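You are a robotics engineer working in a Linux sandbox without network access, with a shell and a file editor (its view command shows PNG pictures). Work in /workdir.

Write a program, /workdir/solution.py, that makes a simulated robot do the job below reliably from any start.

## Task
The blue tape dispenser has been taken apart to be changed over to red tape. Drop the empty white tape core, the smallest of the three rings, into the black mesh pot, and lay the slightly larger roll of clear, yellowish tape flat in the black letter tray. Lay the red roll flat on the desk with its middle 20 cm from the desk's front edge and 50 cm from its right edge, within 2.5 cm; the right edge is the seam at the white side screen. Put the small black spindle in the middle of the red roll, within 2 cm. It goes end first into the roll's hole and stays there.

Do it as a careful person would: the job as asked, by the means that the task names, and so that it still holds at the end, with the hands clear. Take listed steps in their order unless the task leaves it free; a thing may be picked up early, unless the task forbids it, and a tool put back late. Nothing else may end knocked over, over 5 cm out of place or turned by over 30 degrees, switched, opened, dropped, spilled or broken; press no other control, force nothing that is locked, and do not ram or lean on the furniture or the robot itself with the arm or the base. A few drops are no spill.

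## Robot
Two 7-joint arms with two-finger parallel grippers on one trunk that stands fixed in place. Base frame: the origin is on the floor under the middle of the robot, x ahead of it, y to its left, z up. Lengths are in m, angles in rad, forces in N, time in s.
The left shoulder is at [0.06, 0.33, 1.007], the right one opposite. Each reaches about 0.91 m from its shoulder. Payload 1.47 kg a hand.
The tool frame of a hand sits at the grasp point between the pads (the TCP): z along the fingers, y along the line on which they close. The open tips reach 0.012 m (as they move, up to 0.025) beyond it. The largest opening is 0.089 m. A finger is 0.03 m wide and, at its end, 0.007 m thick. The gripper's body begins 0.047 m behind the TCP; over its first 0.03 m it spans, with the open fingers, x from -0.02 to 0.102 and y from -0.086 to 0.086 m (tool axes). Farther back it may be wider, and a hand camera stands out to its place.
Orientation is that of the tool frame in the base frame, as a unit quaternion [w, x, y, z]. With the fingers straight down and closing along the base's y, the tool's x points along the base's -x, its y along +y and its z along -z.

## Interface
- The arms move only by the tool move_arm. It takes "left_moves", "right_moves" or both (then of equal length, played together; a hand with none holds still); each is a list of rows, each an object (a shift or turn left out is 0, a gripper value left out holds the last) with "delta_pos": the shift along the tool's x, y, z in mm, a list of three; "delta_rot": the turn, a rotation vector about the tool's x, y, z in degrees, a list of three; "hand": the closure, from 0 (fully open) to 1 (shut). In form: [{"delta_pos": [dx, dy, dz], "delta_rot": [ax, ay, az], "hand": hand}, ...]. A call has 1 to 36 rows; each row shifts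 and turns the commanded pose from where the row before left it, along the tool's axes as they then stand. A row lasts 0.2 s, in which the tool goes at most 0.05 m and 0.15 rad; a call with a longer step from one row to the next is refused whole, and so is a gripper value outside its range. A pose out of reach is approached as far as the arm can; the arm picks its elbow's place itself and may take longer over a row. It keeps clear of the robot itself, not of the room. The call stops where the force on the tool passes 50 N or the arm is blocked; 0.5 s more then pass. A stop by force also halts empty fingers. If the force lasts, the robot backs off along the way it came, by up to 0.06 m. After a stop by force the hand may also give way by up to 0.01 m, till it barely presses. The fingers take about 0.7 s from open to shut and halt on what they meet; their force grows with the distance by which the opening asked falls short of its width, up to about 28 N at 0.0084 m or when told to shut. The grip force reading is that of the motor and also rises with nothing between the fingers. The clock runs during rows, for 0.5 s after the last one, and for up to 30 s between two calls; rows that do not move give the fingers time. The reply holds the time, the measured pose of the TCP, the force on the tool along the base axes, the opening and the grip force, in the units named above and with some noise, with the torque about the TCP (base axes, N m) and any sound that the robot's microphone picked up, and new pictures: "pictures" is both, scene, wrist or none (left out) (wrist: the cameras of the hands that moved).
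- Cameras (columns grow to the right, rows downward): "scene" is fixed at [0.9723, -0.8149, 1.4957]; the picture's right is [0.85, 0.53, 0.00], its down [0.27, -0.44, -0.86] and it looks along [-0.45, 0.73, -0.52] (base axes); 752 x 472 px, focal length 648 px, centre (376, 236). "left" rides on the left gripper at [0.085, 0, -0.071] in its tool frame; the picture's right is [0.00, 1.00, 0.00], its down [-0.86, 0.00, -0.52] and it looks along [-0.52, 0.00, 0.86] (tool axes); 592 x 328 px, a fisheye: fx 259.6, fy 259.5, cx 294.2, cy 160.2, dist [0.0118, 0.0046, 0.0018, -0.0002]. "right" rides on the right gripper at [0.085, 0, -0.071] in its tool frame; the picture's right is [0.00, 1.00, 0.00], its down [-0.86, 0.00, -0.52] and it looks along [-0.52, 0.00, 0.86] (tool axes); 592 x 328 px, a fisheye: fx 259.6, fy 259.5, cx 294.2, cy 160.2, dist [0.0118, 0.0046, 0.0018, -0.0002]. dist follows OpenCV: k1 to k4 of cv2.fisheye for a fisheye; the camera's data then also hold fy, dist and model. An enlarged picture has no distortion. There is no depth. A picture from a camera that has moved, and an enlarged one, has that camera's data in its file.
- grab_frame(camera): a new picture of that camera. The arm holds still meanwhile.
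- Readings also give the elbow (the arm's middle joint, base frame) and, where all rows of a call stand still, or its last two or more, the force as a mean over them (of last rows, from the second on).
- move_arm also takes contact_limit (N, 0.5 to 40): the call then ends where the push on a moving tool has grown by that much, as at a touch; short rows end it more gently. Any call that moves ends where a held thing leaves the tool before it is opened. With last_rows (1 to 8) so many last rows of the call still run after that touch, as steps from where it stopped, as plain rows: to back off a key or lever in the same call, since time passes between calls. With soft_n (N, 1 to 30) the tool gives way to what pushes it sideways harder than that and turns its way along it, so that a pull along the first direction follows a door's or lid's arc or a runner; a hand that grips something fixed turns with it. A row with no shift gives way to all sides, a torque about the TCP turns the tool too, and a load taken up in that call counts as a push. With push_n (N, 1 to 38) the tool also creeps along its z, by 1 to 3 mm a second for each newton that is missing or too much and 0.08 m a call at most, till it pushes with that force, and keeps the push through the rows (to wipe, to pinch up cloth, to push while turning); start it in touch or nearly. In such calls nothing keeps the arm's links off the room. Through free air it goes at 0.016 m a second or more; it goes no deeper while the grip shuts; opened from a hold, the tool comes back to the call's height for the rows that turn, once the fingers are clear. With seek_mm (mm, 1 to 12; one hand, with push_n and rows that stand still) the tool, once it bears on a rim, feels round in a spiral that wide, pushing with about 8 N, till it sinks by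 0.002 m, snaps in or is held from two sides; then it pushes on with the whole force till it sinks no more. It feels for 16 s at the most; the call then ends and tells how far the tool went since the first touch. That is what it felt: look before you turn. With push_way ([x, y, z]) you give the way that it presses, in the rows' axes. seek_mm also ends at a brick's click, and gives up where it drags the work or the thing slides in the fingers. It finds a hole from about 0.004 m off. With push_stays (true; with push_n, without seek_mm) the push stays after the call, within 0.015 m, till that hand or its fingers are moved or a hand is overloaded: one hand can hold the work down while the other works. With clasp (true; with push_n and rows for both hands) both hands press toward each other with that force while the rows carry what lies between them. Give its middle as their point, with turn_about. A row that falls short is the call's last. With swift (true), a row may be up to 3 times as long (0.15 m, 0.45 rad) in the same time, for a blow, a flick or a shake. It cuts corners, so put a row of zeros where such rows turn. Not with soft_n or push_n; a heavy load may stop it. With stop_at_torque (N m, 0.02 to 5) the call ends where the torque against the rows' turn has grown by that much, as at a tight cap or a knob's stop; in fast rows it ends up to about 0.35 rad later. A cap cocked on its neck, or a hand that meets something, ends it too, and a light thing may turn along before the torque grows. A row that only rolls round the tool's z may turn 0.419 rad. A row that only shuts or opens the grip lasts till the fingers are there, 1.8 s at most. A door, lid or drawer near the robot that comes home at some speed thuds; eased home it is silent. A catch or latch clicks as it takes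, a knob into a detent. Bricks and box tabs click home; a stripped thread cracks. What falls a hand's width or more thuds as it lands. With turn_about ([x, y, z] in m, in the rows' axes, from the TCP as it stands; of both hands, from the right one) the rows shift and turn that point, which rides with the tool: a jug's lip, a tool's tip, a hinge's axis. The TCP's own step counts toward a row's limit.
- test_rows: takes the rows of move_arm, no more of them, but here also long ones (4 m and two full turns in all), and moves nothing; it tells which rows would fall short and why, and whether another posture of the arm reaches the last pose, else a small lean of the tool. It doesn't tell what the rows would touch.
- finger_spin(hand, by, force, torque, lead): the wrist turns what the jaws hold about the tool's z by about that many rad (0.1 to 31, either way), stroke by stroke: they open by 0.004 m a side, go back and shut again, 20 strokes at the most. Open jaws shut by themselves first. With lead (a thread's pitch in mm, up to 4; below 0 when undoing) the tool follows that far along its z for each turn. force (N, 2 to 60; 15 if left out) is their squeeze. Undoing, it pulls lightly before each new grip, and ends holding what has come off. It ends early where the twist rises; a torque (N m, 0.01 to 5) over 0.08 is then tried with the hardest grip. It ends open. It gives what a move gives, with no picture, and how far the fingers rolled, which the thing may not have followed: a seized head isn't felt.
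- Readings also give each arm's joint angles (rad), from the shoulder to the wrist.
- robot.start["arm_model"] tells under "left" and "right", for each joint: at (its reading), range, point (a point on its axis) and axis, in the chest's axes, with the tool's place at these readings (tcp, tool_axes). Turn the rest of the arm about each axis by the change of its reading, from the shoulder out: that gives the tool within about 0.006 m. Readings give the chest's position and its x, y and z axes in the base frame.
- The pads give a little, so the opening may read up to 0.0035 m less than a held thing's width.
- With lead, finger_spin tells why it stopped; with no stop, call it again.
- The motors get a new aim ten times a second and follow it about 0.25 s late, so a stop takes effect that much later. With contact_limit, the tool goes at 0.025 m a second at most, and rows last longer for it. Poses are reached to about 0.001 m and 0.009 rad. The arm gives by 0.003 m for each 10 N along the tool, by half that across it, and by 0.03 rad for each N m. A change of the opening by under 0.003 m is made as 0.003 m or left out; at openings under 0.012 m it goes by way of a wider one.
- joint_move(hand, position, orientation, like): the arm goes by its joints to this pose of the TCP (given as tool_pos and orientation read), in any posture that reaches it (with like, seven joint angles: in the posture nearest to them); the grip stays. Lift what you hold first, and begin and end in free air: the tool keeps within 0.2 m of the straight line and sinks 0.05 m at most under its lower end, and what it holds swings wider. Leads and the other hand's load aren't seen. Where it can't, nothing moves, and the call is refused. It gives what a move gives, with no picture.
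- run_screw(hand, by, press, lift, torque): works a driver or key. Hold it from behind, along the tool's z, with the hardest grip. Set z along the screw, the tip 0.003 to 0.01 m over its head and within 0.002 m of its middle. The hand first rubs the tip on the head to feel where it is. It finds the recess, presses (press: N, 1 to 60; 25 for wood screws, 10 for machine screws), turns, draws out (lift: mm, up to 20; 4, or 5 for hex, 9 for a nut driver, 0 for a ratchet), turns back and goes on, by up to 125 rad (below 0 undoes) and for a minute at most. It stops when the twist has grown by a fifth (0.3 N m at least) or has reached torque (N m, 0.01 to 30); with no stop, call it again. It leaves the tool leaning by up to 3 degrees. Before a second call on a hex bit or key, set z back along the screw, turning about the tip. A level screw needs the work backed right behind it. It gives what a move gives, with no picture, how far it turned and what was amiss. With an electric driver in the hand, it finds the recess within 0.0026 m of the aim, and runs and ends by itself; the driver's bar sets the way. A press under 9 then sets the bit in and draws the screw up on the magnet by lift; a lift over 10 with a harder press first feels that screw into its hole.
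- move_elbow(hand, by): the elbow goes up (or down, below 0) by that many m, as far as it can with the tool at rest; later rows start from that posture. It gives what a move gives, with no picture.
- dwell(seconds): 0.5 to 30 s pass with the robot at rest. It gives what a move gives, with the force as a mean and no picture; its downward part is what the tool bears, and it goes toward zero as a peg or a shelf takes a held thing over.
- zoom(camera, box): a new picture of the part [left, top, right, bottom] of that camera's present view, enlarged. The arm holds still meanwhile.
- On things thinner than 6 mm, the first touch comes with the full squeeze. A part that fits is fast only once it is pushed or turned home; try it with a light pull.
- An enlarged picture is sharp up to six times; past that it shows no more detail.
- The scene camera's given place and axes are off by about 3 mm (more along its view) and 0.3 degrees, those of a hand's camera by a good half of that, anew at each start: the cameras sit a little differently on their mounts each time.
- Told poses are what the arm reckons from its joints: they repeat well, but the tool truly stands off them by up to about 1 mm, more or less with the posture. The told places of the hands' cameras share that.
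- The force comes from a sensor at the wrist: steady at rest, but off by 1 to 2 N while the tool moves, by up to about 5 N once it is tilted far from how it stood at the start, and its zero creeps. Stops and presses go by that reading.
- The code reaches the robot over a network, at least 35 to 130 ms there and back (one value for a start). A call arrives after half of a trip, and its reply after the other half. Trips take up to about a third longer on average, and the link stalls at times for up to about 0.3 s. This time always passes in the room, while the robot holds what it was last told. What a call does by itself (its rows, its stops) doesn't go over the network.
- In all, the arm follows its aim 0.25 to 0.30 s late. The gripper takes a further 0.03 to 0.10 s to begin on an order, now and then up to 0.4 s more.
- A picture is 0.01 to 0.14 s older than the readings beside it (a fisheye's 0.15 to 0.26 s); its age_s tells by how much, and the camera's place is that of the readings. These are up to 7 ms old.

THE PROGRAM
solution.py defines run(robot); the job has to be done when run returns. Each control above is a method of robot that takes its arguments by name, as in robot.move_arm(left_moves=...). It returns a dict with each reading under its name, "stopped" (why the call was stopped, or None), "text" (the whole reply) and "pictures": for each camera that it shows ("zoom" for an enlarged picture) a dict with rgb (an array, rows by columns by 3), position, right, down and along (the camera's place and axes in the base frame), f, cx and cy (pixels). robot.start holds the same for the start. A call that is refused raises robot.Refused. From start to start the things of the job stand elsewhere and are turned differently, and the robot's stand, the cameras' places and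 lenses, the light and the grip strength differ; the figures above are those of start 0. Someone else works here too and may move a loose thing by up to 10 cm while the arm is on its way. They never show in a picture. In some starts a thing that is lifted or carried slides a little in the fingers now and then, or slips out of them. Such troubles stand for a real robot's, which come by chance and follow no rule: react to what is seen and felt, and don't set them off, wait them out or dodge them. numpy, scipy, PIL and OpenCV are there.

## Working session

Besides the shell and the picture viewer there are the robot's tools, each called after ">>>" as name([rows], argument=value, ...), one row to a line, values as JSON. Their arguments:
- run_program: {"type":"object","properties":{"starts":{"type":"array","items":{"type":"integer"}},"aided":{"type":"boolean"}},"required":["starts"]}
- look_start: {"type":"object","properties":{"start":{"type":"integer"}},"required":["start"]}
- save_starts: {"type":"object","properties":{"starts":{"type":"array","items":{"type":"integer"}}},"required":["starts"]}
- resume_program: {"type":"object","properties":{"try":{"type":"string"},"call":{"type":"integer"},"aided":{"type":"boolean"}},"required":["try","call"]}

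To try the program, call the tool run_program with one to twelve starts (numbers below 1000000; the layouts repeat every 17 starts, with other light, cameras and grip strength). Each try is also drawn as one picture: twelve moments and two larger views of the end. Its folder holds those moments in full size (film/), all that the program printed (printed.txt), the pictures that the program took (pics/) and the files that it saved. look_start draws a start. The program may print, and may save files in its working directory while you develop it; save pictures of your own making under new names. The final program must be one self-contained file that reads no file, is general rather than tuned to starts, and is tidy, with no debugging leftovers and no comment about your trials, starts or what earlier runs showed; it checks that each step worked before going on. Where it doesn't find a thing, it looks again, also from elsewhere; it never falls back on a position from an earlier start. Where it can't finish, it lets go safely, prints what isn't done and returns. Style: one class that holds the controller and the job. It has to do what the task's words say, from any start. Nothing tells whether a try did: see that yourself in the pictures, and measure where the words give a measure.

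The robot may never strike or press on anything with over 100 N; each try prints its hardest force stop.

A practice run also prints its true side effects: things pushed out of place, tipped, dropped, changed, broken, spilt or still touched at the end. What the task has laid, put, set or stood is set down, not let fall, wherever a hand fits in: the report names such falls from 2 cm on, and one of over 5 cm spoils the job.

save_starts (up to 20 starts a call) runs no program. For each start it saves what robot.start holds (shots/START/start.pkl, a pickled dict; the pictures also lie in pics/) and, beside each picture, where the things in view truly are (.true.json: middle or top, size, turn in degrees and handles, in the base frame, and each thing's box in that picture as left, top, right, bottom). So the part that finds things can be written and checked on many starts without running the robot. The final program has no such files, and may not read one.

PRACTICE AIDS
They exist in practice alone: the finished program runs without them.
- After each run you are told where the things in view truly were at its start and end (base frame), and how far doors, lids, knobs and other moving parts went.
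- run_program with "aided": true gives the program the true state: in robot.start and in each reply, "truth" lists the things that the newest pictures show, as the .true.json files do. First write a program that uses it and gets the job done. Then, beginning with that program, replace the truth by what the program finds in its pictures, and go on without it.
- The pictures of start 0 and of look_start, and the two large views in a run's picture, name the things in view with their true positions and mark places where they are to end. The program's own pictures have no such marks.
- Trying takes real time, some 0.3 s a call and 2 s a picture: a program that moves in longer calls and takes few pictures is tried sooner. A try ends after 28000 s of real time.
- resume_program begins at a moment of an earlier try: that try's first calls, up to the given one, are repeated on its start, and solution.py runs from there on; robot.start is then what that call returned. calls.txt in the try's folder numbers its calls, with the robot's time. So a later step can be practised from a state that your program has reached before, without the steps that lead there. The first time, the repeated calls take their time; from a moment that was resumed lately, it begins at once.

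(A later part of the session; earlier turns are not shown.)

```bash
cd /workdir; sed -n 420,545p dev/p3_act.py; cat dev/debug.py; cat dev/build.sh
```

```text
    def lay_thing(self, name, aside):
        hand, inside, put = self.take(name, aside)
        self.carry(hand, name, inside, self.raised(put, 0.025))
        with_spindle = name == "red" and self.spindle_in_roll()
        self.lay(hand, name, put)
        shift = put[:3] + self.axes(put) @ inside - self.places[name]
        for moved in {name, "spindle" if with_spindle else name}:
            self.places[moved] = self.places[moved] + shift
        self.look_at(hand, name, 0.04)

    def behind(self, seat):
        """A pose near the seat from which the camera sees the roll past the held spindle."""
        cloud = self.hand_cloud(WIDTH["spindle"])
        for back, height in ((0.04, 0.03), (0.035, 0.045), (0.025, 0.06), (0.015, 0.075), (0.0, 0.09)):
            pose = self.raised(seat, height)
            pose[:3] -= back * self.level(seat[3])
            if self.clearance(pose[:3] + cloud @ self.axes(pose).T, ("spindle", "red")).min() > 0.01:
                break
        return pose

    def seat_pose(self, hand, inside):
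        """Looks at the held spindle and at the roll; gives the pose that seats it, and its place in the hand."""
        place, axes = self.frame(hand)
        view = self.zoom_view(hand, (place + axes @ inside + self.places["red"]) / 2, 0.1)
        score, middle, axis = self.find_held_spindle(view, inside)
        inside = axes.T @ (middle - place)
        if score < 0.5:
            raise RuntimeError("the spindle is not to be seen in the hand")
        if not self.note_ring(view, "red", self.places["red"], 0.015):
            self.look_at(hand, "red", 0.13)
        upright = Rotation.align_vectors([UP], [axis])[0] * Rotation.from_matrix(axes)
        heading, pitch, roll = upright.as_euler("ZYX")
        return self.pose_holding(self.targets("spindle")[0][0], inside, heading, -pitch, self.wrap(roll - np.pi)), inside

    def push_home(self, hand, seat):
        """Presses the spindle down, lets go and looks whether it is seated."""
        self.call("move_arm", **{hand + "_moves": [{"delta_pos": [0, 0, 0]}] * 10}, push_n=14,
                  push_way=(self.frame(hand)[1].T @ -UP).tolist())
        depth = self.pose(hand)[2] - seat[2]
        if depth > 0.0045:
            return False
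        self.move(hand, self.raised(self.pose(hand), 0.007), step=0.002)
        self.release(hand, "spindle")
        self.dropped.discard("spindle")
        self.places["spindle"] = self.targets("spindle")[0][0]
        self.look_at(hand, "spindle", 0.02)
        return True

    def insert_spindle(self):
        hand, inside, seat = self.take("spindle", False)
        if self.spindle_in_roll() and self.push_home(hand, seat):
            return
        for _ in range(5):
            self.carry(hand, "spindle", inside, self.behind(seat), ("red",))
            before = seat
            seat, inside = self.seat_pose(hand, inside)
            if self.apart(before, seat) > 0.01 or np.abs(before - seat)[4:].max() > 0.1:
                continue
            self.go(hand, self.raised(seat, 0.025), self.raised(seat, 0.012), close=0.0003, step=0.005, contact_limit=4)
            height = self.touch_down(hand, seat)
            self.check_grip(hand, "spindle")
            if height < 0.0068 and self.push_home(hand, seat):
                return
        raise RuntimeError("the spindle does not go into the roll")

    def do_step(self, name):
        for needed in (name, "red") if name == "spindle" else (name,):
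            if needed not in self.places:
                raise RuntimeError(f"the {needed} is not to be seen")
        if name == "red" and "spindle" in self.places and not self.spindle_in_roll():
            if self.apart(self.places["spindle"], self.goal()) < 0.045:
                self.lay_thing("spindle", aside=True)
        if name == "spindle" and self.spindle_tilt() > 0.9 or self.plan(name, False) is None:
            self.lay_thing(name, aside=True)
        if name == "core":
            self.drop_core()
        elif name == "spindle":
            self.insert_spindle()
        else:
            self.lay_thing(name, aside=False)
        if not self.is_done(name):
            raise RuntimeError(f"the {name} is not where it belongs")

    def put_back(self):
        """Sets down whatever a hand still holds: where it came from if possible, else where the hand is."""
        if self.carried is None:
            return
        hand, name, inside, origin = self.carried
        try:
            if self.gap(hand) > 0.01:
                self.carry(hand, name, inside, self.raised(origin, 0.025))
                self.lay(hand, name, origin)
                return
        except (RuntimeError, self.robot.Refused):
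            if self.gap(hand) > 0.01:
                pose = self.pose(hand)
                self.move(hand, self.raised(pose, DESK - pose[2]), step=0.005, contact_limit=3)
        self.release(hand, name)

    def run(self):
        undone = list(STEPS)
        for shift in itertools.islice(itertools.cycle(STATION_SHIFTS), ROUNDS):
            try:
                self.survey(shift)
                undone = [name for name in STEPS if not self.is_done(name)]
                if not undone:
                    break
                while undone:
                    self.do_step(undone[0])
                    undone.pop(0)
            except (RuntimeError, self.robot.Refused) as trouble:
                print(f"Looking again, because {trouble}.")
                self.put_back()
        for hand in SIDE:
            self.park(hand)
        print("Not done: " + "; ".join(STEPS[name] for name in undone) + "." if undone else "All four steps are done.")


def run(robot):
    TapeChangeover(robot).run()


# ======== development wrapper (not part of the final program) ========
import json, time
NAMES={'core':'empty tape core','clear':'clear tape roll','red':'red marking tape','spindle':'tape spindle','pot':'pen pot','tray':'letter tray','dispenser':'tape dispenser','eraser':'eraser','desk':'middle desk'}
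class Abort(BaseException): pass
class Dev(TapeChangeover):
    def __init__(s,robot):
        s.log=[]; s.T={}; s.n=0; s.t0=time.time(); s.f=open('trace.txt','w'); s.tag=''
        super().__init__(robot); s.note(robot.start)
    def say(s,*a): print('%.0f'%s.state['t'],*a,file=s.f,flush=True)
    def note(s,r):
        for t in r.get('truth') or []: s.T[t['name']]=t
    def call(s,control,**kw):
        s.n+=1
        if s.n>MAXCALLS or time.time()-s.t0>MAXTIME: raise Abort()
        try: r=super().call(control,**kw)
        except s.robot.Refused as e:
            s.say('REFUSED',control,str(e)[:200]); raise
        s.note(r)
        if r.get('stopped'): s.say('  stopped',s.n,str(r['stopped'])[:150])
        for line in r['text'].split('\n'):
            if 'sound' in line or 'heard' in line: s.say('  SOUND',line[:150])
        return r
    def develop(s,picture,hand):
        d={k:(v.tolist() if isinstance(v,np.ndarray) else v) for k,v in picture.items() if k!='rgb'}
        import sys
        tag='/'.join(sys._getframe(i).f_code.co_name for i in(2,3))
        d.update(tag=tag,hand=hand,truth={k:s.T[v] for k,v in NAMES.items() if v in s.T},tool=s.frame(hand)[0].tolist(),R=s.frame(hand)[1].tolist(),gap=s.gap(hand),shift=s.shifts[hand].tolist(),t=s.state['t'],n=s.n,
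                 places={k:v.tolist() for k,v in s.places.items()},world=[None if v is None else np.array(v).tolist() for v in(s.front,s.seam,s.tray,s.pot)])
        s.log.append(d); json.dump(s.log,open('log.json','w'))
        return super().develop(picture,hand)
def short(v):
    if isinstance(v,np.ndarray): return str(np.round(v,4).tolist())
    if isinstance(v,(float,np.floating)): return '%.4f'%v
    if isinstance(v,(list,tuple)): return '('+' '.join(short(x) for x in v[:5])+')'
    if isinstance(v,dict): return 'view' if 'rgb' in v else '{'+' '.join(k+':'+short(x) for k,x in v.items())+'}'
    return 'fn' if callable(v) else str(v)
def traced(name):
    f=getattr(TapeChangeover,name)
    def g(s,*a,**k):
        quiet=name.startswith('find_') and sys._getframe(1).f_code.co_name.startswith(('<','survey')) and name in('find_rings','find_spindles')
        try: r=f(s,*a,**k)
        except RuntimeError as e:
            s.say(name,'RAISED',e); raise
        if not quiet: s.say('#%d p%d'%(s.n,len(s.log)),name,short([x for x in a if not isinstance(x,(dict,list))]),'->',short(r))
        if name=='survey': s.say('   ',short(s.places),short(s.spindle_axis),short(s.shifts))
        if name in('take','push_home','carry','touch_down'):
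            h=r[0] if name=='take' else a[0]; s.say('    gap',s.gap(h),short(s.pose(h)),s.state[h+'_contact_force'],s.state[h+'_joint angles'])
        return r
    setattr(Dev,name,g)
import sys
for n in 'survey find_tray find_pot find_seam find_front find_rings find_spindles find_held_spindle find_spindle_in_roll take carry touch_down look_at seat_pose push_home put_back do_step'.split():
    if hasattr(TapeChangeover,n): traced(n)
MAXCALLS,MAXTIME=700,1500
def run(robot):
    try: Dev(robot).run()
    except Abort: print('ABORTED by guard')
#!/bin/bash
# build.sh [extra files...]: concatenates the parts into solution.py
cd /workdir/dev; cat p1_head.py <(echo) p2_see.py p3_act.py "$@" > ../solution.py; python3 -m py_compile ../solution.py && wc -l ../solution.py; rm -rf ../__pycache__
```

```bash
cd /workdir; sed -n 40,128p dev/p2_see.py
```

```text
        across, aslant = self.unit(np.cross(axis, sight) + 1e-9), np.linalg.norm(np.cross(axis, sight))
        edges = []
        for end in (1, -1):
            points, tangents, outward = self.circle(centre + end * BARREL_HALF * axis, BARREL_END_RADIUS, axis)
            shown = end * np.sum(outward * (view["position"] - points), 1) < 0
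            edges.append((points[shown], tangents[shown], (points - centre)[shown]))
            side = centre + end * BARREL_RADIUS * across
            edges.append(self.segment(side - 0.008 * axis, side + 0.008 * axis, end * across, 2 + int(20 * aslant)))
        if axis @ sight > 0.3:
            edges.append(self.circle(centre + BARREL_HALF * axis, BARREL_BORE, axis))
        return edges

    def resting(self, place, tilt, towards):
        """Middle and axis of the spindle that rests at a place with its axis tilted towards a heading."""
        height = max(SPINDLE_HALF * np.cos(tilt) + PIN_RADIUS * np.sin(tilt),
                     BARREL_HALF * np.cos(tilt) + BARREL_RADIUS * np.sin(tilt))
        return (np.array([*place[:2], self.ground(place) + height]),
                np.cos(tilt) * UP + np.sin(tilt) * self.level(towards))

    def pot_edges(self, view, centre):
        """Both sides of the pot's rim and the outline of its bottom."""
        top = np.array([*centre, DESK + POT_HEIGHT - 0.001])
        points, tangents, outward = self.circle(top, POT_RADIUS - 0.004)
        return [self.circle(top, POT_RADIUS), (points, tangents, -outward),
                self.circle(np.array([*centre, DESK + FLOOR_THICKNESS]), POT_RADIUS - 0.001)]

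    def tray_edges(self, view, tray):
        """The tray's outline: of each wall the foot if it faces the camera, else the top."""
        edges = []
        for wall in range(4):
            outward, along = self.level(tray[2] + wall * np.pi / 2), self.level(tray[2] + (wall + 1) * np.pi / 2)
            middle = np.array([*tray[:2], DESK]) + TRAY_HALF[wall % 2] * outward
            facing = (view["position"] - middle) @ outward > 0
            middle[2] += 0.003 if facing else TRAY_HEIGHT
            half = TRAY_HALF[1 - wall % 2] * along
            edges.append(self.segment(middle - half, middle + half, outward + (-UP if facing else UP) * 0.5, 24))
        return edges

    def contrast(self, view, edges, step, layer="grey"):
        """How much brighter the picture is a step to the bright side of each edge point than to the other."""
        points, tangents, bright = (np.concatenate(part) for part in zip(*edges))
        across = self.unit(np.cross(tangents, view["position"] - points))
        across *= step * np.sign(np.sum(across * bright, 1, keepdims=True))
        values = self.sample(view, layer, np.stack([points + across, points - across]))
        return values[0] - values[1]

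    def match(self, views, outline, values, step, strong, layer="grey"):
        """How well an outline is borne out by the pictures, from -1 to 1."""
        contrast = np.concatenate([self.contrast(view, outline(view, values), step, layer) for view in views])
        seen = np.isfinite(contrast)
        return float(np.tanh(contrast[seen] / strong).sum() / max(seen.sum(), 0.7 * len(contrast) / len(views)))

    def fit(self, views, outline, values, scales, steps, strong, layer="grey"):
        """Shifts an outline's values to the best match, with ever finer steps; gives them and the match."""
        values, score = np.array(values, float), 0.0
        for step in steps:
            simplex = values + np.vstack([np.zeros(len(values)), np.diag(scales) * step])
            result = optimize.minimize(lambda v: -self.match(views, outline, v, step, strong, layer), values,
                                       method="Nelder-Mead", options={"initial_simplex": simplex, "xatol": step / 8,
                                                                      "fatol": 1e-3, "maxfev": 60 * len(values)})
            values, score = result.x, -result.fun
        return values, score

    def calibrate(self, hand, views, also):
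        """Finds how far a hand's camera sits off its told place, by its fingers, and corrects its views."""
        shift, score = self.fit(views, self.finger_edges, np.zeros(3), (1, 1, 1), (0.004, 0.002, 0.001, 0.0005),
                                1.0, "bare")
        if score > 0.25 and np.linalg.norm(self.shifts[hand] + shift) < 0.012:
            self.shifts[hand] += shift
            for view in views + also:
                view["position"] = view["position"] + view["hand"][1] @ shift

    # ---------------------------------------------------------------- finding things

    @staticmethod
    def band(inner, outer, spacing):
        """A kernel that averages over a ring."""
        ticks = np.arange(-int(0.032 / spacing) if outer < 0.032 else -int(outer / spacing) - 1, 1) * spacing
        ticks = np.concatenate([ticks, -ticks[-2::-1]])
        radius = np.hypot(*np.meshgrid(ticks, ticks))
        kernel = np.clip(np.minimum(radius - inner, outer - radius) / spacing + 0.5, 0, 1)
        return (kernel / kernel.sum()).astype(np.float32)

    @staticmethod
    def peaks(scores, points, least, size):
        """The points of a map's local maxima, best first."""
        found = np.argwhere((scores > least) & (scores == ndimage.maximum_filter(scores, size)))
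        return [points[tuple(index)] for index in sorted(found, key=lambda index: -scores[tuple(index)])]
```

>>> run_program(starts=[2004,2005,2006,2007,2008,2009,2010,2011,2012,2013,2014,2015])

```text
start 2004: the program ran to its end; ended at 247 s after 136 calls; force stops 0; side effects: none; picture: runs/012_start2004/film.png
truly, at the start (base frame, m): empty tape core middle [0.475, 0.007, 0.756], turned -82.0 degrees; pen pot middle [0.551, 0.272, 0.799], turned 170.0 degrees; clear tape roll middle [0.801, -0.072, 0.756], turned -90.0 degrees; letter tray middle [0.64, -0.25, 0.782], turned -90.0 degrees; red marking tape middle [0.437, 0.295, 0.756], turned 49.0 degrees; middle desk top [0.69, 0.08, 0.75], turned -90.0 degrees; tape spindle middle [0.43, 0.128, 0.765], turned 122.0 degrees
truly, at the end (base frame, m): empty tape core middle [0.55, 0.272, 0.76], turned -54.0 degrees; pen pot middle [0.551, 0.272, 0.799], turned 170.0 degrees; clear tape roll middle [0.644, -0.248, 0.76], turned -59.0 degrees; letter tray middle [0.64, -0.25, 0.782], turned -90.0 degrees; red marking tape middle [0.601, 0.041, 0.756], turned -14.0 degrees; middle desk top [0.69, 0.08, 0.75], turned -90.0 degrees; tape spindle middle [0.601, 0.041, 0.765], turned 143.0 degrees; stapler arm middle [0.531, -0.651, 0.791], turned to -0.0 degrees (shut 0.0, open 9.0); eraser middle [0.54, 0.48, 0.756], turned -90.0 degrees; stapler middle [0.53, -0.65, 0.766], turned -20.0 degrees
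truly, parts that move: stapler arm turns from 0 (shut) to 9 (open) degrees: -0 at the start, -0 to -0 on the way, -0 at the end; front right aerial turns from 0 (shut) to -75 (open) degrees: -16.2 at the start, -16.2 to -16.2 on the way, -16.2 at the end; pairing button slides from 0 (shut) to 2 (open) mm: -0 at the start, -0 to -0 on the way, -0 at the end; wi-fi button slides from 0 (shut) to 2 (open) mm: -0 at the start, -0 to -0 on the way, -0 at the end; router power button slides from 0 (shut) to 2 (open) mm: -0 at the start, -0 to -0 on the way, -0 at the end; right aerial turns from 0 (shut) to -75 (open) degrees: -5.1 at the start, -5.1 to -5.1 on the way, -5.1 at the end; cable flap turns from 0 (shut) to 100 (open) degrees: 27 at the start, 27 to 27 on the way, 27 at the end; socket switch turns from -9 (shut) to 9 (open) degrees: 9 at the start, 9 to 9 on the way, 9 at the end
All four steps are done.

start 2005: the program ran to its end; ended at 245 s after 137 calls; force stops 0; side effects: none; picture: runs/012_start2005/film.png
truly, at the start (base frame, m): empty tape core middle [0.458, -0.047, 0.756], turned -162.0 degrees; pen pot middle [0.57, 0.295, 0.799], turned 141.0 degrees; clear tape roll middle [0.801, -0.072, 0.756], turned -90.0 degrees; letter tray middle [0.559, -0.305, 0.782], turned -96.0 degrees; red marking tape middle [0.746, 0.247, 0.756], turned 5.0 degrees; middle desk top [0.69, 0.08, 0.75], turned -90.0 degrees; tape spindle middle [0.476, 0.082, 0.765], turned 34.0 degrees
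truly, at the end (base frame, m): empty tape core middle [0.567, 0.294, 0.76], turned -119.0 degrees; pen pot middle [0.57, 0.295, 0.799], turned 141.0 degrees; clear tape roll middle [0.571, -0.303, 0.76], turned -106.0 degrees; letter tray middle [0.559, -0.305, 0.782], turned -96.0 degrees; red marking tape middle [0.601, 0.038, 0.756], turned -17.0 degrees; middle desk top [0.69, 0.08, 0.75], turned -90.0 degrees; tape spindle middle [0.601, 0.038, 0.765], turned 26.0 degrees; stapler arm middle [0.531, -0.651, 0.791], turned to -0.0 degrees (shut 0.0, open 9.0); eraser middle [0.54, 0.48, 0.756], turned -90.0 degrees; stapler middle [0.53, -0.65, 0.766], turned -20.0 degrees
truly, parts that move: stapler arm turns from 0 (shut) to 9 (open) degrees: -0 at the start, -0 to -0 on the way, -0 at the end; front right aerial turns from 0 (shut) to -75 (open) degrees: -16.2 at the start, -16.2 to -16.2 on the way, -16.2 at the end; pairing button slides from 0 (shut) to 2 (open) mm: -0 at the start, -0 to -0 on the way, -0 at the end; wi-fi button slides from 0 (shut) to 2 (open) mm: -0 at the start, -0 to -0 on the way, -0 at the end; router power button slides from 0 (shut) to 2 (open) mm: -0 at the start, -0 to -0 on the way, -0 at the end; right aerial turns from 0 (shut) to -75 (open) degrees: -5.1 at the start, -5.1 to -5.1 on the way, -5.1 at the end; tape end slides from 0 (shut) to 90 (open) mm: 0 at the start, 0 to 0 on the way, 0 at the end; cable flap turns from 0 (shut) to 100 (open) degrees: 27 at the start, 27 to 27 on the way, 27 at the end
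All four steps are done.

start 2006: the program ran to its end; ended at 242 s after 138 calls; force stops 0; side effects: none; picture: runs/012_start2006/film.png
truly, at the start (base frame, m): empty tape core middle [0.672, -0.045, 0.756], turned -118.0 degrees; pen pot middle [0.558, 0.278, 0.799], turned -166.0 degrees; clear tape roll middle [0.801, -0.072, 0.756], turned -90.0 degrees; letter tray middle [0.6, -0.261, 0.782], turned 177.0 degrees; red marking tape middle [0.426, 0.13, 0.756], turned 118.0 degrees; middle desk top [0.69, 0.08, 0.75], turned -90.0 degrees; tape spindle middle [0.512, 0.033, 0.765], turned 94.0 degrees
truly, at the end (base frame, m): empty tape core middle [0.559, 0.28, 0.76], turned -52.0 degrees; pen pot middle [0.558, 0.278, 0.799], turned -166.0 degrees; clear tape roll middle [0.6, -0.26, 0.76], turned -102.0 degrees; letter tray middle [0.6, -0.261, 0.782], turned 177.0 degrees; red marking tape middle [0.601, 0.041, 0.756], turned 115.0 degrees; middle desk top [0.69, 0.08, 0.75], turned -90.0 degrees; tape spindle middle [0.601, 0.041, 0.765], turned 89.0 degrees; stapler arm middle [0.531, -0.651, 0.791], turned to -0.0 degrees (shut 0.0, open 9.0); eraser middle [0.54, 0.48, 0.756], turned -90.0 degrees; stapler middle [0.53, -0.65, 0.766], turned -20.0 degrees
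truly, parts that move: stapler arm turns from 0 (shut) to 9 (open) degrees: -0 at the start, -0 to -0 on the way, -0 at the end; front right aerial turns from 0 (shut) to -75 (open) degrees: -16.2 at the start, -16.2 to -16.2 on the way, -16.2 at the end; pairing button slides from 0 (shut) to 2 (open) mm: -0 at the start, -0 to -0 on the way, -0 at the end; wi-fi button slides from 0 (shut) to 2 (open) mm: -0 at the start, -0 to -0 on the way, -0 at the end; router power button slides from 0 (shut) to 2 (open) mm: -0 at the start, -0 to -0 on the way, -0 at the end; right aerial turns from 0 (shut) to -75 (open) degrees: -5.1 at the start, -5.1 to -5.1 on the way, -5.1 at the end; cable flap turns from 0 (shut) to 100 (open) degrees: 27 at the start, 27 to 27 on the way, 27 at the end; tape end slides from 0 (shut) to 90 (open) mm: 0 at the start, 0 to 0 on the way, 0 at the end
All four steps are done.

start 2007: the program ran to its end; ended at 252 s after 139 calls; force stops 0; side effects: none; picture: runs/012_start2007/film.png
truly, at the start (base frame, m): empty tape core middle [0.637, -0.012, 0.756], turned -167.0 degrees; pen pot middle [0.477, 0.254, 0.799], turned 171.0 degrees; clear tape roll middle [0.801, -0.122, 0.756], turned -90.0 degrees; letter tray middle [0.539, -0.343, 0.782], turned 20.0 degrees; red marking tape middle [0.727, 0.137, 0.756], turned -128.0 degrees; middle desk top [0.69, 0.03, 0.75], turned -90.0 degrees; tape spindle middle [0.523, 0.178, 0.765], turned 48.0 degrees
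truly, at the end (base frame, m): empty tape core middle [0.476, 0.255, 0.76], turned -143.0 degrees; pen pot middle [0.477, 0.254, 0.799], turned 171.0 degrees; clear tape roll middle [0.539, -0.344, 0.76], turned -107.0 degrees; letter tray middle [0.539, -0.343, 0.782], turned 20.0 degrees; red marking tape middle [0.602, -0.012, 0.756], turned -143.0 degrees; middle desk top [0.69, 0.03, 0.75], turned -90.0 degrees; tape spindle middle [0.602, -0.012, 0.765], turned 84.0 degrees; stapler arm middle [0.531, -0.701, 0.791], turned to -0.0 degrees (shut 0.0, open 9.0); eraser middle [0.54, 0.43, 0.756], turned -90.0 degrees; stapler middle [0.53, -0.7, 0.766], turned -20.0 degrees
truly, parts that move: stapler arm turns from 0 (shut) to 9 (open) degrees: -0 at the start, -0 to -0 on the way, -0 at the end; front right aerial turns from 0 (shut) to -75 (open) degrees: -16.2 at the start, -16.2 to -16.2 on the way, -16.2 at the end; wi-fi button slides from 0 (shut) to 2 (open) mm: -0 at the start, -0 to -0 on the way, -0 at the end; pairing button slides from 0 (shut) to 2 (open) mm: -0 at the start, -0 to -0 on the way, -0 at the end; router power button slides from 0 (shut) to 2 (open) mm: -0 at the start, -0 to -0 on the way, -0 at the end; right aerial turns from 0 (shut) to -75 (open) degrees: -5.1 at the start, -5.1 to -5.1 on the way, -5.1 at the end; cable flap turns from 0 (shut) to 100 (open) degrees: 27 at the start, 27 to 27 on the way, 27 at the end; tape end slides from 0 (shut) to 90 (open) mm: 0 at the start, 0 to 0 on the way, 0 at the end
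All four steps are done.

start 2008: the program ran to its end; ended at 250 s after 140 calls; force stops 0; side effects: none; picture: runs/012_start2008/film.png
truly, at the start (base frame, m): empty tape core middle [0.696, -0.011, 0.756], turned 91.0 degrees; pen pot middle [0.598, 0.441, 0.799], turned -67.0 degrees; clear tape roll middle [0.751, -0.072, 0.756], turned -90.0 degrees; letter tray middle [0.458, -0.238, 0.782], turned 4.0 degrees; red marking tape middle [0.558, 0.21, 0.756], turned 141.0 degrees; middle desk top [0.64, 0.08, 0.75], turned -90.0 degrees; tape spindle middle [0.621, 0.103, 0.765], turned -16.0 degrees; eraser middle [0.49, 0.48, 0.756], turned -90.0 degrees
truly, at the end (base frame, m): empty tape core middle [0.595, 0.44, 0.76], turned 128.0 degrees; pen pot middle [0.598, 0.441, 0.799], turned -67.0 degrees; clear tape roll middle [0.456, -0.238, 0.76], turned -101.0 degrees; letter tray middle [0.458, -0.238, 0.782], turned 4.0 degrees; red marking tape middle [0.548, 0.039, 0.756], turned 100.0 degrees; middle desk top [0.64, 0.08, 0.75], turned -90.0 degrees; tape spindle middle [0.548, 0.039, 0.765], turned -46.0 degrees; stapler arm middle [0.481, -0.651, 0.791], turned to -0.0 degrees (shut 0.0, open 9.0); eraser middle [0.49, 0.48, 0.756], turned -90.0 degrees; stapler middle [0.48, -0.65, 0.766], turned -20.0 degrees; highlighter middle [0.64, -0.65, 0.759], turned -10.0 degrees
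truly, parts that move: stapler arm turns from 0 (shut) to 9 (open) degrees: -0 at the start, -0 to -0 on the way, -0 at the end; front right aerial turns from 0 (shut) to -75 (open) degrees: -16.2 at the start, -16.2 to -16.2 on the way, -16.2 at the end; pairing button slides from 0 (shut) to 2 (open) mm: -0 at the start, -0 to -0 on the way, -0 at the end; wi-fi button slides from 0 (shut) to 2 (open) mm: -0 at the start, -0 to -0 on the way, -0 at the end; right aerial turns from 0 (shut) to -75 (open) degrees: -5.1 at the start, -5.1 to -5.1 on the way, -5.1 at the end; router power button slides from 0 (shut) to 2 (open) mm: -0 at the start, -0 to -0 on the way, -0 at the end; left aerial turns from 0 (shut) to -75 (open) degrees: -11.8 at the start, -11.8 to -11.8 on the way, -11.8 at the end; cable flap turns from 0 (shut) to 100 (open) degrees: 27 at the start, 27 to 27 on the way, 27 at the end
All four steps are done.

start 2009: the program ran to its end; ended at 241 s after 137 calls; force stops 0; side effects: none; picture: runs/012_start2009/film.png
truly, at the start (base frame, m): empty tape core middle [0.728, 0.085, 0.756], turned -21.0 degrees; pen pot middle [0.686, 0.48, 0.799], turned -129.0 degrees; clear tape roll middle [0.801, -0.022, 0.756], turned -90.0 degrees; letter tray middle [0.537, -0.161, 0.782], turned -16.0 degrees; red marking tape middle [0.682, 0.384, 0.756], turned -2.0 degrees; middle desk top [0.69, 0.13, 0.75], turned -90.0 degrees; tape spindle middle [0.497, 0.125, 0.765], turned 119.0 degrees
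truly, at the end (base frame, m): empty tape core middle [0.685, 0.48, 0.76], turned -13.0 degrees; pen pot middle [0.686, 0.48, 0.799], turned -129.0 degrees; clear tape roll middle [0.539, -0.16, 0.76], turned -123.0 degrees; letter tray middle [0.537, -0.161, 0.782], turned -16.0 degrees; red marking tape middle [0.602, 0.089, 0.756], turned -111.0 degrees; middle desk top [0.69, 0.13, 0.75], turned -90.0 degrees; tape spindle middle [0.602, 0.089, 0.765], turned 101.0 degrees; stapler arm middle [0.531, -0.601, 0.791], turned to -0.0 degrees (shut 0.0, open 9.0); eraser middle [0.54, 0.53, 0.756], turned -90.0 degrees; stapler middle [0.53, -0.6, 0.766], turned -20.0 degrees
truly, parts that move: stapler arm turns from 0 (shut) to 9 (open) degrees: -0 at the start, -0 to -0 on the way, -0 at the end; front right aerial turns from 0 (shut) to -75 (open) degrees: -16.2 at the start, -16.2 to -16.2 on the way, -16.2 at the end; pairing button slides from 0 (shut) to 2 (open) mm: -0 at the start, -0 to -0 on the way, -0 at the end; right aerial turns from 0 (shut) to -75 (open) degrees: -5.1 at the start, -5.1 to -5.1 on the way, -5.1 at the end; router power button slides from 0 (shut) to 2 (open) mm: -0 at the start, -0 to -0 on the way, -0 at the end; wi-fi button slides from 0 (shut) to 2 (open) mm: -0 at the start, -0 to -0 on the way, -0 at the end; tape end slides from 0 (shut) to 90 (open) mm: 0 at the start, 0 to 0 on the way, 0 at the end; cable flap turns from 0 (shut) to 100 (open) degrees: 27 at the start, 27 to 27 on the way, 27 at the end
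All four steps are done.

start 2010: the program ran to its end; ended at 242 s after 137 calls; force stops 0; side effects: none; picture: runs/012_start2010/film.png
truly, at the start (base frame, m): empty tape core middle [0.654, 0.096, 0.756], turned 98.0 degrees; pen pot middle [0.715, 0.454, 0.799], turned 45.0 degrees; clear tape roll middle [0.801, -0.072, 0.756], turned -90.0 degrees; letter tray middle [0.585, -0.286, 0.782], turned 82.0 degrees; red marking tape middle [0.509, -0.018, 0.756], turned 180.0 degrees; middle desk top [0.69, 0.08, 0.75], turned -90.0 degrees; tape spindle middle [0.47, 0.1, 0.765], turned 17.0 degrees
truly, at the end (base frame, m): empty tape core middle [0.713, 0.454, 0.76], turned 126.0 degrees; pen pot middle [0.715, 0.454, 0.799], turned 45.0 degrees; clear tape roll middle [0.586, -0.287, 0.76], turned -105.0 degrees; letter tray middle [0.585, -0.286, 0.782], turned 82.0 degrees; red marking tape middle [0.602, 0.043, 0.756], turned -171.0 degrees; middle desk top [0.69, 0.08, 0.75], turned -90.0 degrees; tape spindle middle [0.602, 0.043, 0.765], turned 28.0 degrees; stapler arm middle [0.531, -0.65, 0.791], turned to -0.0 degrees (shut 0.0, open 9.0); eraser middle [0.54, 0.48, 0.756], turned -90.0 degrees; stapler middle [0.53, -0.65, 0.766], turned -20.0 degrees
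truly, parts that move: stapler arm turns from 0 (shut) to 9 (open) degrees: -0 at the start, -0 to -0 on the way, -0 at the end; front right aerial turns from 0 (shut) to -75 (open) degrees: -16.2 at the start, -16.2 to -16.2 on the way, -16.2 at the end; pairing button slides from 0 (shut) to 2 (open) mm: -0 at the start, -0 to -0 on the way, -0 at the end; wi-fi button slides from 0 (shut) to 2 (open) mm: -0 at the start, -0 to -0 on the way, -0 at the end; router power button slides from 0 (shut) to 2 (open) mm: -0 at the start, -0 to -0 on the way, -0 at the end; right aerial turns from 0 (shut) to -75 (open) degrees: -5.1 at the start, -5.1 to -5.1 on the way, -5.1 at the end; cable flap turns from 0 (shut) to 100 (open) degrees: 27 at the start, 27 to 27 on the way, 27 at the end; tape end slides from 0 (shut) to 90 (open) mm: 0 at the start, 0 to 0 on the way, 0 at the end
All four steps are done.

start 2011: the program ran to its end; ended at 312 s after 176 calls; force stops 0; side effects: none; picture: runs/012_start2011/film.png
truly, at the start (base frame, m): empty tape core middle [0.51, 0.15, 0.756], turned 137.0 degrees; pen pot middle [0.491, 0.25, 0.799], turned 126.0 degrees; clear tape roll middle [0.801, -0.072, 0.756], turned -90.0 degrees; letter tray middle [0.548, -0.308, 0.782], turned 155.0 degrees; red marking tape middle [0.475, -0.014, 0.756], turned 111.0 degrees; middle desk top [0.69, 0.08, 0.75], turned -90.0 degrees; tape spindle middle [0.616, -0.064, 0.765], turned 35.0 degrees
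truly, at the end (base frame, m): empty tape core middle [0.577, 0.233, 0.76], turned -149.0 degrees; pen pot middle [0.579, 0.233, 0.799], turned 125.0 degrees; clear tape roll middle [0.547, -0.309, 0.76], turned -107.0 degrees; letter tray middle [0.548, -0.308, 0.782], turned 155.0 degrees; red marking tape middle [0.603, 0.039, 0.756], turned 113.0 degrees; middle desk top [0.69, 0.08, 0.75], turned -90.0 degrees; tape spindle middle [0.603, 0.039, 0.765], turned 34.0 degrees; stapler arm middle [0.531, -0.651, 0.791], turned to -0.0 degrees (shut 0.0, open 9.0); eraser middle [0.54, 0.48, 0.756], turned -90.0 degrees; stapler middle [0.53, -0.65, 0.766], turned -20.0 degrees; tape end middle [0.524, -0.301, 0.76], slid to 0.0 (shut 0.0, open 0.09)
truly, parts that move: stapler arm turns from 0 (shut) to 9 (open) degrees: -0 at the start, -0 to -0 on the way, -0 at the end; front right aerial turns from 0 (shut) to -75 (open) degrees: -16.2 at the start, -16.2 to -16.2 on the way, -16.2 at the end; pairing button slides from 0 (shut) to 2 (open) mm: -0 at the start, -0 to -0 on the way, -0 at the end; router power button slides from 0 (shut) to 2 (open) mm: -0 at the start, -0 to -0 on the way, -0 at the end; right aerial turns from 0 (shut) to -75 (open) degrees: -5.1 at the start, -5.1 to -5.1 on the way, -5.1 at the end; wi-fi button slides from 0 (shut) to 2 (open) mm: -0 at the start, -0 to -0 on the way, -0 at the end; tape end slides from 0 (shut) to 90 (open) mm: 0 at the start, 0 to 0 on the way, 0 at the end; cable flap turns from 0 (shut) to 100 (open) degrees: 27 at the start, 27 to 27 on the way, 27 at the end
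Looking again, because the left hand did not get there: stopped in row 5 (left hand): the force on the tool changed by as much as was asked; the commanded pose now lies on the row's line, as far along as the tool got.
All four steps are done.

start 2012: the program ran to its end; ended at 250 s after 137 calls; force stops 0; side effects: none; picture: runs/012_start2012/film.png
truly, at the start (base frame, m): empty tape core middle [0.452, -0.001, 0.756], turned -4.0 degrees; pen pot middle [0.751, 0.505, 0.799], turned 15.0 degrees; clear tape roll middle [0.801, -0.072, 0.756], turned -90.0 degrees; letter tray middle [0.567, -0.313, 0.782], turned -80.0 degrees; red marking tape middle [0.704, 0.023, 0.756], turned 103.0 degrees; middle desk top [0.69, 0.08, 0.75], turned -90.0 degrees; tape spindle middle [0.689, 0.127, 0.765], turned -72.0 degrees; eraser middle [0.54, 0.48, 0.756], turned -90.0 degrees
truly, at the end (base frame, m): empty tape core middle [0.753, 0.505, 0.76], turned 61.0 degrees; pen pot middle [0.751, 0.505, 0.799], turned 15.0 degrees; clear tape roll middle [0.568, -0.311, 0.76], turned -113.0 degrees; letter tray middle [0.567, -0.313, 0.782], turned -80.0 degrees; red marking tape middle [0.6, 0.037, 0.756], turned 101.0 degrees; middle desk top [0.69, 0.08, 0.75], turned -90.0 degrees; tape spindle middle [0.6, 0.037, 0.765], turned -93.0 degrees; stapler arm middle [0.531, -0.651, 0.791], turned to -0.0 degrees (shut 0.0, open 9.0); eraser middle [0.54, 0.48, 0.756], turned -90.0 degrees; stapler middle [0.53, -0.65, 0.766], turned -20.0 degrees
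truly, parts that move: stapler arm turns from 0 (shut) to 9 (open) degrees: -0 at the start, -0 to -0 on the way, -0 at the end; front right aerial turns from 0 (shut) to -75 (open) degrees: -16.2 at the start, -16.2 to -16.2 on the way, -16.2 at the end; pairing button slides from 0 (shut) to 2 (open) mm: -0 at the start, -0 to -0 on the way, -0 at the end; wi-fi button slides from 0 (shut) to 2 (open) mm: -0 at the start, -0 to -0 on the way, -0 at the end; router power button slides from 0 (shut) to 2 (open) mm: -0 at the start, -0 to -0 on the way, -0 at the end; right aerial turns from 0 (shut) to -75 (open) degrees: -5.1 at the start, -5.1 to -5.1 on the way, -5.1 at the end; cable flap turns from 0 (shut) to 100 (open) degrees: 27 at the start, 27 to 27 on the way, 27 at the end; socket switch turns from -9 (shut) to 9 (open) degrees: 9 at the start, 9 to 9 on the way, 9 at the end
All four steps are done.

start 2013: the program ran to its end; ended at 241 s after 138 calls; force stops 0; side effects: none; picture: runs/012_start2013/film.png
truly, at the start (base frame, m): empty tape core middle [0.503, -0.067, 0.756], turned -167.0 degrees; pen pot middle [0.665, 0.16, 0.799], turned 150.0 degrees; clear tape roll middle [0.801, -0.122, 0.756], turned -90.0 degrees; letter tray middle [0.64, -0.3, 0.782], turned -90.0 degrees; red marking tape middle [0.538, 0.183, 0.756], turned 2.0 degrees; middle desk top [0.69, 0.03, 0.75], turned -90.0 degrees; tape spindle middle [0.738, -0.025, 0.765], turned -133.0 degrees
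truly, at the end (base frame, m): empty tape core middle [0.663, 0.16, 0.76], turned -151.0 degrees; pen pot middle [0.665, 0.16, 0.799], turned 150.0 degrees; clear tape roll middle [0.64, -0.301, 0.76], turned -43.0 degrees; letter tray middle [0.64, -0.3, 0.782], turned -90.0 degrees; red marking tape middle [0.601, -0.01, 0.756], turned 26.0 degrees; middle desk top [0.69, 0.03, 0.75], turned -90.0 degrees; tape spindle middle [0.602, -0.01, 0.765], turned -149.0 degrees; eraser middle [0.54, 0.43, 0.756], turned -90.0 degrees; stapler arm middle [0.531, -0.701, 0.791], turned to -0.0 degrees (shut 0.0, open 9.0); stapler middle [0.53, -0.7, 0.766], turned -20.0 degrees
truly, parts that move: stapler arm turns from 0 (shut) to 9 (open) degrees: -0 at the start, -0 to -0 on the way, -0 at the end; front right aerial turns from 0 (shut) to -75 (open) degrees: -16.2 at the start, -16.2 to -16.2 on the way, -16.2 at the end; wi-fi button slides from 0 (shut) to 2 (open) mm: -0 at the start, -0 to -0 on the way, -0 at the end; pairing button slides from 0 (shut) to 2 (open) mm: -0 at the start, -0 to -0 on the way, -0 at the end; router power button slides from 0 (shut) to 2 (open) mm: -0 at the start, -0 to -0 on the way, -0 at the end; right aerial turns from 0 (shut) to -75 (open) degrees: -5.1 at the start, -5.1 to -5.1 on the way, -5.1 at the end; tape end slides from 0 (shut) to 90 (open) mm: 0 at the start, 0 to 0 on the way, -0 at the end; cable flap turns from 0 (shut) to 100 (open) degrees: 27 at the start, 27 to 27 on the way, 27 at the end
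All four steps are done.

start 2014: the program ran to its end; ended at 239 s after 136 calls; force stops 0; side effects: none; picture: runs/012_start2014/film.png
truly, at the start (base frame, m): empty tape core middle [0.55, 0.026, 0.756], turned -112.0 degrees; pen pot middle [0.443, 0.292, 0.799], turned 41.0 degrees; clear tape roll middle [0.801, -0.072, 0.756], turned -90.0 degrees; letter tray middle [0.57, -0.247, 0.782], turned -177.0 degrees; red marking tape middle [0.554, 0.398, 0.756], turned -7.0 degrees; middle desk top [0.69, 0.08, 0.75], turned -90.0 degrees; tape spindle middle [0.646, 0.254, 0.765], turned 161.0 degrees
truly, at the end (base frame, m): empty tape core middle [0.441, 0.292, 0.76], turned -88.0 degrees; pen pot middle [0.443, 0.292, 0.799], turned 41.0 degrees; clear tape roll middle [0.569, -0.25, 0.76], turned -100.0 degrees; letter tray middle [0.57, -0.247, 0.782], turned -177.0 degrees; red marking tape middle [0.6, 0.038, 0.756], turned -43.0 degrees; middle desk top [0.69, 0.08, 0.75], turned -90.0 degrees; tape spindle middle [0.6, 0.038, 0.765], turned 149.0 degrees; stapler arm middle [0.531, -0.65, 0.791], turned to -0.0 degrees (shut 0.0, open 9.0); eraser middle [0.54, 0.48, 0.756], turned -90.0 degrees; stapler middle [0.53, -0.65, 0.766], turned -20.0 degrees
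truly, parts that move: stapler arm turns from 0 (shut) to 9 (open) degrees: -0 at the start, -0 to -0 on the way, -0 at the end; front right aerial turns from 0 (shut) to -75 (open) degrees: -16.2 at the start, -16.2 to -16.2 on the way, -16.2 at the end; pairing button slides from 0 (shut) to 2 (open) mm: -0 at the start, -0 to -0 on the way, -0 at the end; wi-fi button slides from 0 (shut) to 2 (open) mm: -0 at the start, -0 to -0 on the way, -0 at the end; router power button slides from 0 (shut) to 2 (open) mm: -0 at the start, -0 to -0 on the way, -0 at the end; right aerial turns from 0 (shut) to -75 (open) degrees: -5.1 at the start, -5.1 to -5.1 on the way, -5.1 at the end; cable flap turns from 0 (shut) to 100 (open) degrees: 27 at the start, 27 to 27 on the way, 27 at the end; tape end slides from 0 (shut) to 90 (open) mm: 0 at the start, 0 to 0 on the way, 0 at the end
All four steps are done.

start 2015: the program ran to its end; ended at 292 s after 169 calls; force stops 0; side effects: none; picture: runs/012_start2015/film.png
truly, at the start (base frame, m): empty tape core middle [0.376, -0.219, 0.756], turned 1.0 degrees; pen pot middle [0.595, 0.237, 0.799], turned -35.0 degrees; clear tape roll middle [0.751, -0.122, 0.756], turned -90.0 degrees; letter tray middle [0.546, -0.333, 0.782], turned 0.0 degrees; red marking tape middle [0.552, 0.134, 0.756], turned -90.0 degrees; middle desk top [0.64, 0.03, 0.75], turned -90.0 degrees; tape spindle middle [0.595, 0.041, 0.765], turned 158.0 degrees
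truly, at the end (base frame, m): empty tape core middle [0.593, 0.238, 0.76], turned 171.0 degrees; pen pot middle [0.595, 0.237, 0.799], turned -35.0 degrees; clear tape roll middle [0.546, -0.332, 0.76], turned -108.0 degrees; letter tray middle [0.546, -0.333, 0.782], turned 0.0 degrees; red marking tape middle [0.551, -0.008, 0.756], turned -13.0 degrees; middle desk top [0.64, 0.03, 0.75], turned -90.0 degrees; tape spindle middle [0.551, -0.008, 0.765], turned 147.0 degrees; eraser middle [0.49, 0.43, 0.756], turned -90.0 degrees; stapler arm middle [0.481, -0.7, 0.791], turned to -0.0 degrees (shut 0.0, open 9.0); stapler middle [0.48, -0.7, 0.766], turned -20.0 degrees
truly, parts that move: stapler arm turns from 0 (shut) to 9 (open) degrees: -0 at the start, -0 to -0 on the way, -0 at the end; front right aerial turns from 0 (shut) to -75 (open) degrees: -16.2 at the start, -16.2 to -16.2 on the way, -16.2 at the end; wi-fi button slides from 0 (shut) to 2 (open) mm: -0 at the start, -0 to -0 on the way, -0 at the end; pairing button slides from 0 (shut) to 2 (open) mm: -0 at the start, -0 to -0 on the way, -0 at the end; router power button slides from 0 (shut) to 2 (open) mm: -0 at the start, -0 to -0 on the way, -0 at the end; right aerial turns from 0 (shut) to -75 (open) degrees: -5.1 at the start, -5.1 to -5.1 on the way, -5.1 at the end; left aerial turns from 0 (shut) to -75 (open) degrees: -11.8 at the start, -11.8 to -11.8 on the way, -11.8 at the end; front left aerial turns from 0 (shut) to 75 (open) degrees: 63.7 at the start, 63.7 to 63.7 on the way, 63.7 at the end
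Looking again, because the core is not to be seen.
All four steps are done.
```

```bash
cd /workdir; cut -c1-260 runs/012_start2011/trace.txt | head -60; ls runs/012_start2011; ls runs/012_start2011/pics | head -80
```

```text
26 #26 p16 find_front () -> (0.4020 0.0000)
26 #26 p16 find_tray ([0.652, 0.05, 0.75] 0.5500) -> ([0.551, -0.3097, 2.7101] 0.7268)
26 #26 p16 find_pot ([0.652, 0.05, 0.75] 0.6000) -> ([0.4913, 0.2506] 0.4720)
26 #26 p16 find_seam () -> -0.4620
38 #28 p17 find_spindles ([0.6174, -0.0638, 0.765] 0.0300 (0.0000 0.4500 1.5708)) -> ((0.6525 [0.6167, -0.0637, 0.765] [0.0, 0.0, 1.0]) (0.4080 [0.6183, -0.0645, 0.7646] [-0.4091, 0.1478, 0.9004]) (0.4010 [0.6186, -0.0631, 0.7646] [-0.4256, -0.0898, 0.9004]) (
38 #28 p17 survey ((0.0000 0.0000)) -> None
38     {core:[0.51, 0.1486, 0.756] red:[0.4768, -0.0136, 0.756] clear:[0.8029, -0.0717, 0.756] spindle:[0.6167, -0.0637, 0.765]} [0.0, 0.0, 1.0] {left:[-0.0033, 0.0003, 0.0039] right:[-0.0014, 0.0019, 0.0001]}
50 #32 p18 find_rings ([0.51, 0.1486, 0.756] 0.1300) -> ((0.9931 core [0.5107, 0.1484, 0.756]))
50 #32 p18 look_at (left core 0.1300) -> 0.0008
56 #35 p19 find_rings ([0.5107, 0.1484, 0.756] 0.0200) -> ((0.8691 core [0.5106, 0.1494, 0.756]))
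56 #35 p19 look_at (left core 0.0200) -> 0.0009
58   stopped 36 stopped in row 5 (left hand): the force on the tool changed by as much as was asked; the commanded pose now lies on the row's line, as far along as th
58 take RAISED the left hand did not get there: stopped in row 5 (left hand): the force on the tool changed by as much as was asked; the commanded pose now lies on the row's line, as far along as the tool got
58 do_step RAISED the left hand did not get there: stopped in row 5 (left hand): the force on the tool changed by as much as was asked; the commanded pose now lies on the row's line, as far along as the tool got
58 #36 p19 put_back () -> None
84 #63 p35 find_tray ([0.652, 0.05, 0.75] 0.5500) -> ([0.5484, -0.3091, 2.7049] 0.7080)
84 #63 p35 find_pot ([0.652, 0.05, 0.75] 0.6000) -> ([0.5785, 0.2374] 0.3469)
94 #65 p36 find_spindles ([0.6176, -0.0629, 0.765] 0.0300 (0.0000 0.4500 1.5708)) -> ((0.6549 [0.6172, -0.0643, 0.765] [0.0, 0.0, 1.0]) (0.6548 [0.6172, -0.0643, 0.765] [0.0, 0.0, 1.0]) (0.4145 [0.6191, -0.0652, 0.7646] [-0.4127, 0.1375, 0.9004]) (0.3911 [0.61
94 #65 p36 survey ((0.0400 -0.0700)) -> None
94     {red:[0.4754, -0.0147, 0.756] core:[0.5102, 0.1487, 0.756] clear:[0.8032, -0.0706, 0.756] spindle:[0.6172, -0.0643, 0.765]} [0.0, 0.0, 1.0] {left:[-0.0036, 0.0, 0.0041] right:[-0.0014, 0.0022, 0.0004]}
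105 #69 p37 find_rings ([0.5102, 0.1487, 0.756] 0.1300) -> ((0.9882 core [0.5103, 0.1492, 0.756]))
105 #69 p37 look_at (left core 0.1300) -> 0.0005
113 #72 p38 find_rings ([0.5103, 0.1492, 0.756] 0.0200) -> ((0.8278 core [0.5106, 0.1493, 0.756]))
113 #72 p38 look_at (left core 0.0200) -> 0.0003
119 #75 p38 take (core False) -> (left [0.0, 0.0, 0.0199] [0.5785, 0.2374, 0.8739, -0.1768, 0.0, 0.0])
119     gap 0.0348 [0.511, 0.1502, 0.7756, -1.4292, -0.0028, 0.0002] [-0.6, 0.1, 0.0] [0.365, 0.363, 0.016, 2.18, -0.016, 0.6, -1.037]
124 #76 p38 carry (left core [0.0, 0.0, 0.0199] [0.5785, 0.2374, 0.9239, -0.1768, 0.0, 0.0]) -> None
124     gap 0.0348 [0.5782, 0.2371, 0.9242, -0.1822, -0.0004, 0.004] [-0.5, 0.0, -0.2] [0.295, 0.227, -0.126, 1.885, 0.028, 1.03, -0.023]
137 #85 p40 find_rings ([0.5778, 0.2335] 0.0250) -> ((0.9997 core [0.5769, 0.2314, 0.76]))
137 #85 p40 do_step (core) -> None
145 #89 p41 find_rings ([0.8032, -0.0706, 0.756] 0.1300) -> ((0.9641 clear [0.8029, -0.0726, 0.756]))
145 #89 p41 look_at (right clear 0.1300) -> 0.0020
153 #92 p42 find_rings ([0.8029, -0.0726, 0.756] 0.0200) -> ((0.9175 clear [0.8027, -0.0726, 0.756]))
153 #92 p42 look_at (right clear 0.0200) -> 0.0003
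159 #95 p42 take (clear False) -> (right [-0.007, 0.0, 0.0228] [0.5455, -0.3093, 0.7836, 0.0427, 0.4189, 0.0])
159     gap 0.0424 [0.8, -0.0732, 0.7796, 0.3401, 0.4222, -0.0051] [0.2, -0.2, 0.3] [0.326, 1.087, 0.014, 1.065, -0.024, 0.567, 0.009]
169 #97 p42 carry (right clear [-0.007, 0.0, 0.0228] [0.5455, -0.3093, 0.8086, 0.0427, 0.4189, 0.0]) -> None
169     gap 0.0424 [0.5456, -0.3091, 0.8076, 0.0427, 0.4191, 0.0011] [0.3, 0.0, 0.2] [0.106, 0.192, -0.042, 2.534, 0.119, -0.003, -0.096]
174   stopped 99 stopped in row 13 (right hand): the force on the tool changed by as much as was asked; the commanded pose now lies on the row's line, as far along as 
174 #99 p42 touch_down (right [0.5455, -0.3093, 0.7836, 0.0427, 0.4189, 0.0]) -> -0.0005
174     gap 0.0424 [0.546, -0.3092, 0.7831, 0.0427, 0.4191, 0.0011] [0.1, -0.1, 0.7] [0.061, 0.274, 0.007, 2.527, 0.134, -0.079, -0.112]
179 #103 p43 find_rings ([0.5484, -0.3091, 0.76] 0.0400) -> ((0.9951 clear [0.5485, -0.3098, 0.76]))
179 #103 p43 look_at (right clear 0.0400) -> 0.0007
179 #103 p43 do_step (clear) -> None
192 #109 p44 find_rings ([0.4754, -0.0147, 0.756] 0.1300) -> ((0.9956 red [0.476, -0.0147, 0.756]))
192 #109 p44 look_at (left red 0.1300) -> 0.0006
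199 #112 p45 find_rings ([0.476, -0.0147, 0.756] 0.0200) -> ((0.9419 red [0.4762, -0.0143, 0.756]))
199 #112 p45 look_at (left red 0.0200) -> 0.0004
204 #114 p45 take (red False) -> (left [0.0, 0.0, 0.0186] [0.602, 0.038, 0.7746, -0.4942, 0.0, 0.0])
204     gap 0.0464 [0.4767, -0.0146, 0.7746, -0.5137, 0.0019, 0.0005] [-0.2, 0.1, -0.1] [0.654, 0.506, 0.038, 1.951, -0.031, 0.682, 0.199]
207 #115 p45 carry (left red [0.0, 0.0, 0.0186] [0.602, 0.038, 0.7996, -0.4942, 0.0, 0.0]) -> None
207     gap 0.0464 [0.6015, 0.0378, 0.7997, -0.4992, -0.0, 0.0] [-0.2, 0.1, -0.5] [0.51, 0.679, -0.017, 1.574, 0.016, 0.89, -0.012]
212   stopped 117 stopped in row 12 (left hand): the force on the tool changed by as much as was asked; the commanded pose now lies on the row's line, as far along as t
212 #117 p45 touch_down (left [0.602, 0.038, 0.7746, -0.4942, 0.0, 0.0]) -> 0.0002
212     gap 0.0464 [0.6026, 0.0372, 0.7748, -0.4972, -0.0, 0.0] [0.0, 0.0, 0.2] [0.508, 0.724, -0.016, 1.576, 0.016, 0.841, -0.012]
217 #121 p46 find_rings ([0.602, 0.038, 0.756] 0.0400) -> ((0.9992 red [0.6015, 0.0371, 0.756]))
217 #121 p46 look_at (left red 0.0400) -> 0.0011
217 #121 p46 do_step (red) -> None
229 #127 p47 find_spindles ([0.6172, -0.0643, 0.765] 0.1300 (0.0000 0.4500 1.5708)) -> ((0.6921 [0.6171, -0.0651, 0.765] [0.0, 0.0, 1.0]) (0.5623 [0.6186, -0.0636, 0.7646] [-0.323, -0.2913, 0.9004]) (0.5474 [0.6175, -0.0629, 0.7646] [-0.1492, -0.4086, 0.9004])
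229 #127 p47 look_at (right spindle 0.1300) -> 0.0007
calls.txt
film
film.png
log.json
pics
printed.txt
solution.py
trace.txt
000_left.json
000_left.png
000_right.json
000_right.png
000_scene.json
000_scene.png
004_left.json
004_left.png
005_zoom.json
005_zoom.png
007_left.json
007_left.png
008_zoom.json
008_zoom.png
010_left.json
010_left.png
012_zoom.json
012_zoom.png
014_left.json
014_left.png
015_zoom.json
015_zoom.png
019_right.json
019_right.png
020_zoom.json
020_zoom.png
022_right.json
022_right.png
023_zoom.json
023_zoom.png
026_right.json
026_right.png
027_zoom.json
027_zoom.png
029_right.json
029_right.png
030_zoom.json
030_zoom.png
033_zoom.json
033_zoom.png
039_zoom.json
039_zoom.png
043_zoom.json
043_zoom.png
049_left.json
049_left.png
050_zoom.json
050_zoom.png
052_left.json
052_left.png
053_zoom.json
053_zoom.png
056_left.json
056_left.png
057_zoom.json
057_zoom.png
059_left.json
059_left.png
060_zoom.json
060_zoom.png
064_right.json
064_right.png
065_zoom.json
065_zoom.png
067_right.json
067_right.png
068_zoom.json
068_zoom.png
071_right.json
071_right.png
072_zoom.json
072_zoom.png
074_right.json
074_right.png
075_zoom.json
075_zoom.png
078_zoom.json
078_zoom.png
083_zoom.json
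083_zoom.png
```

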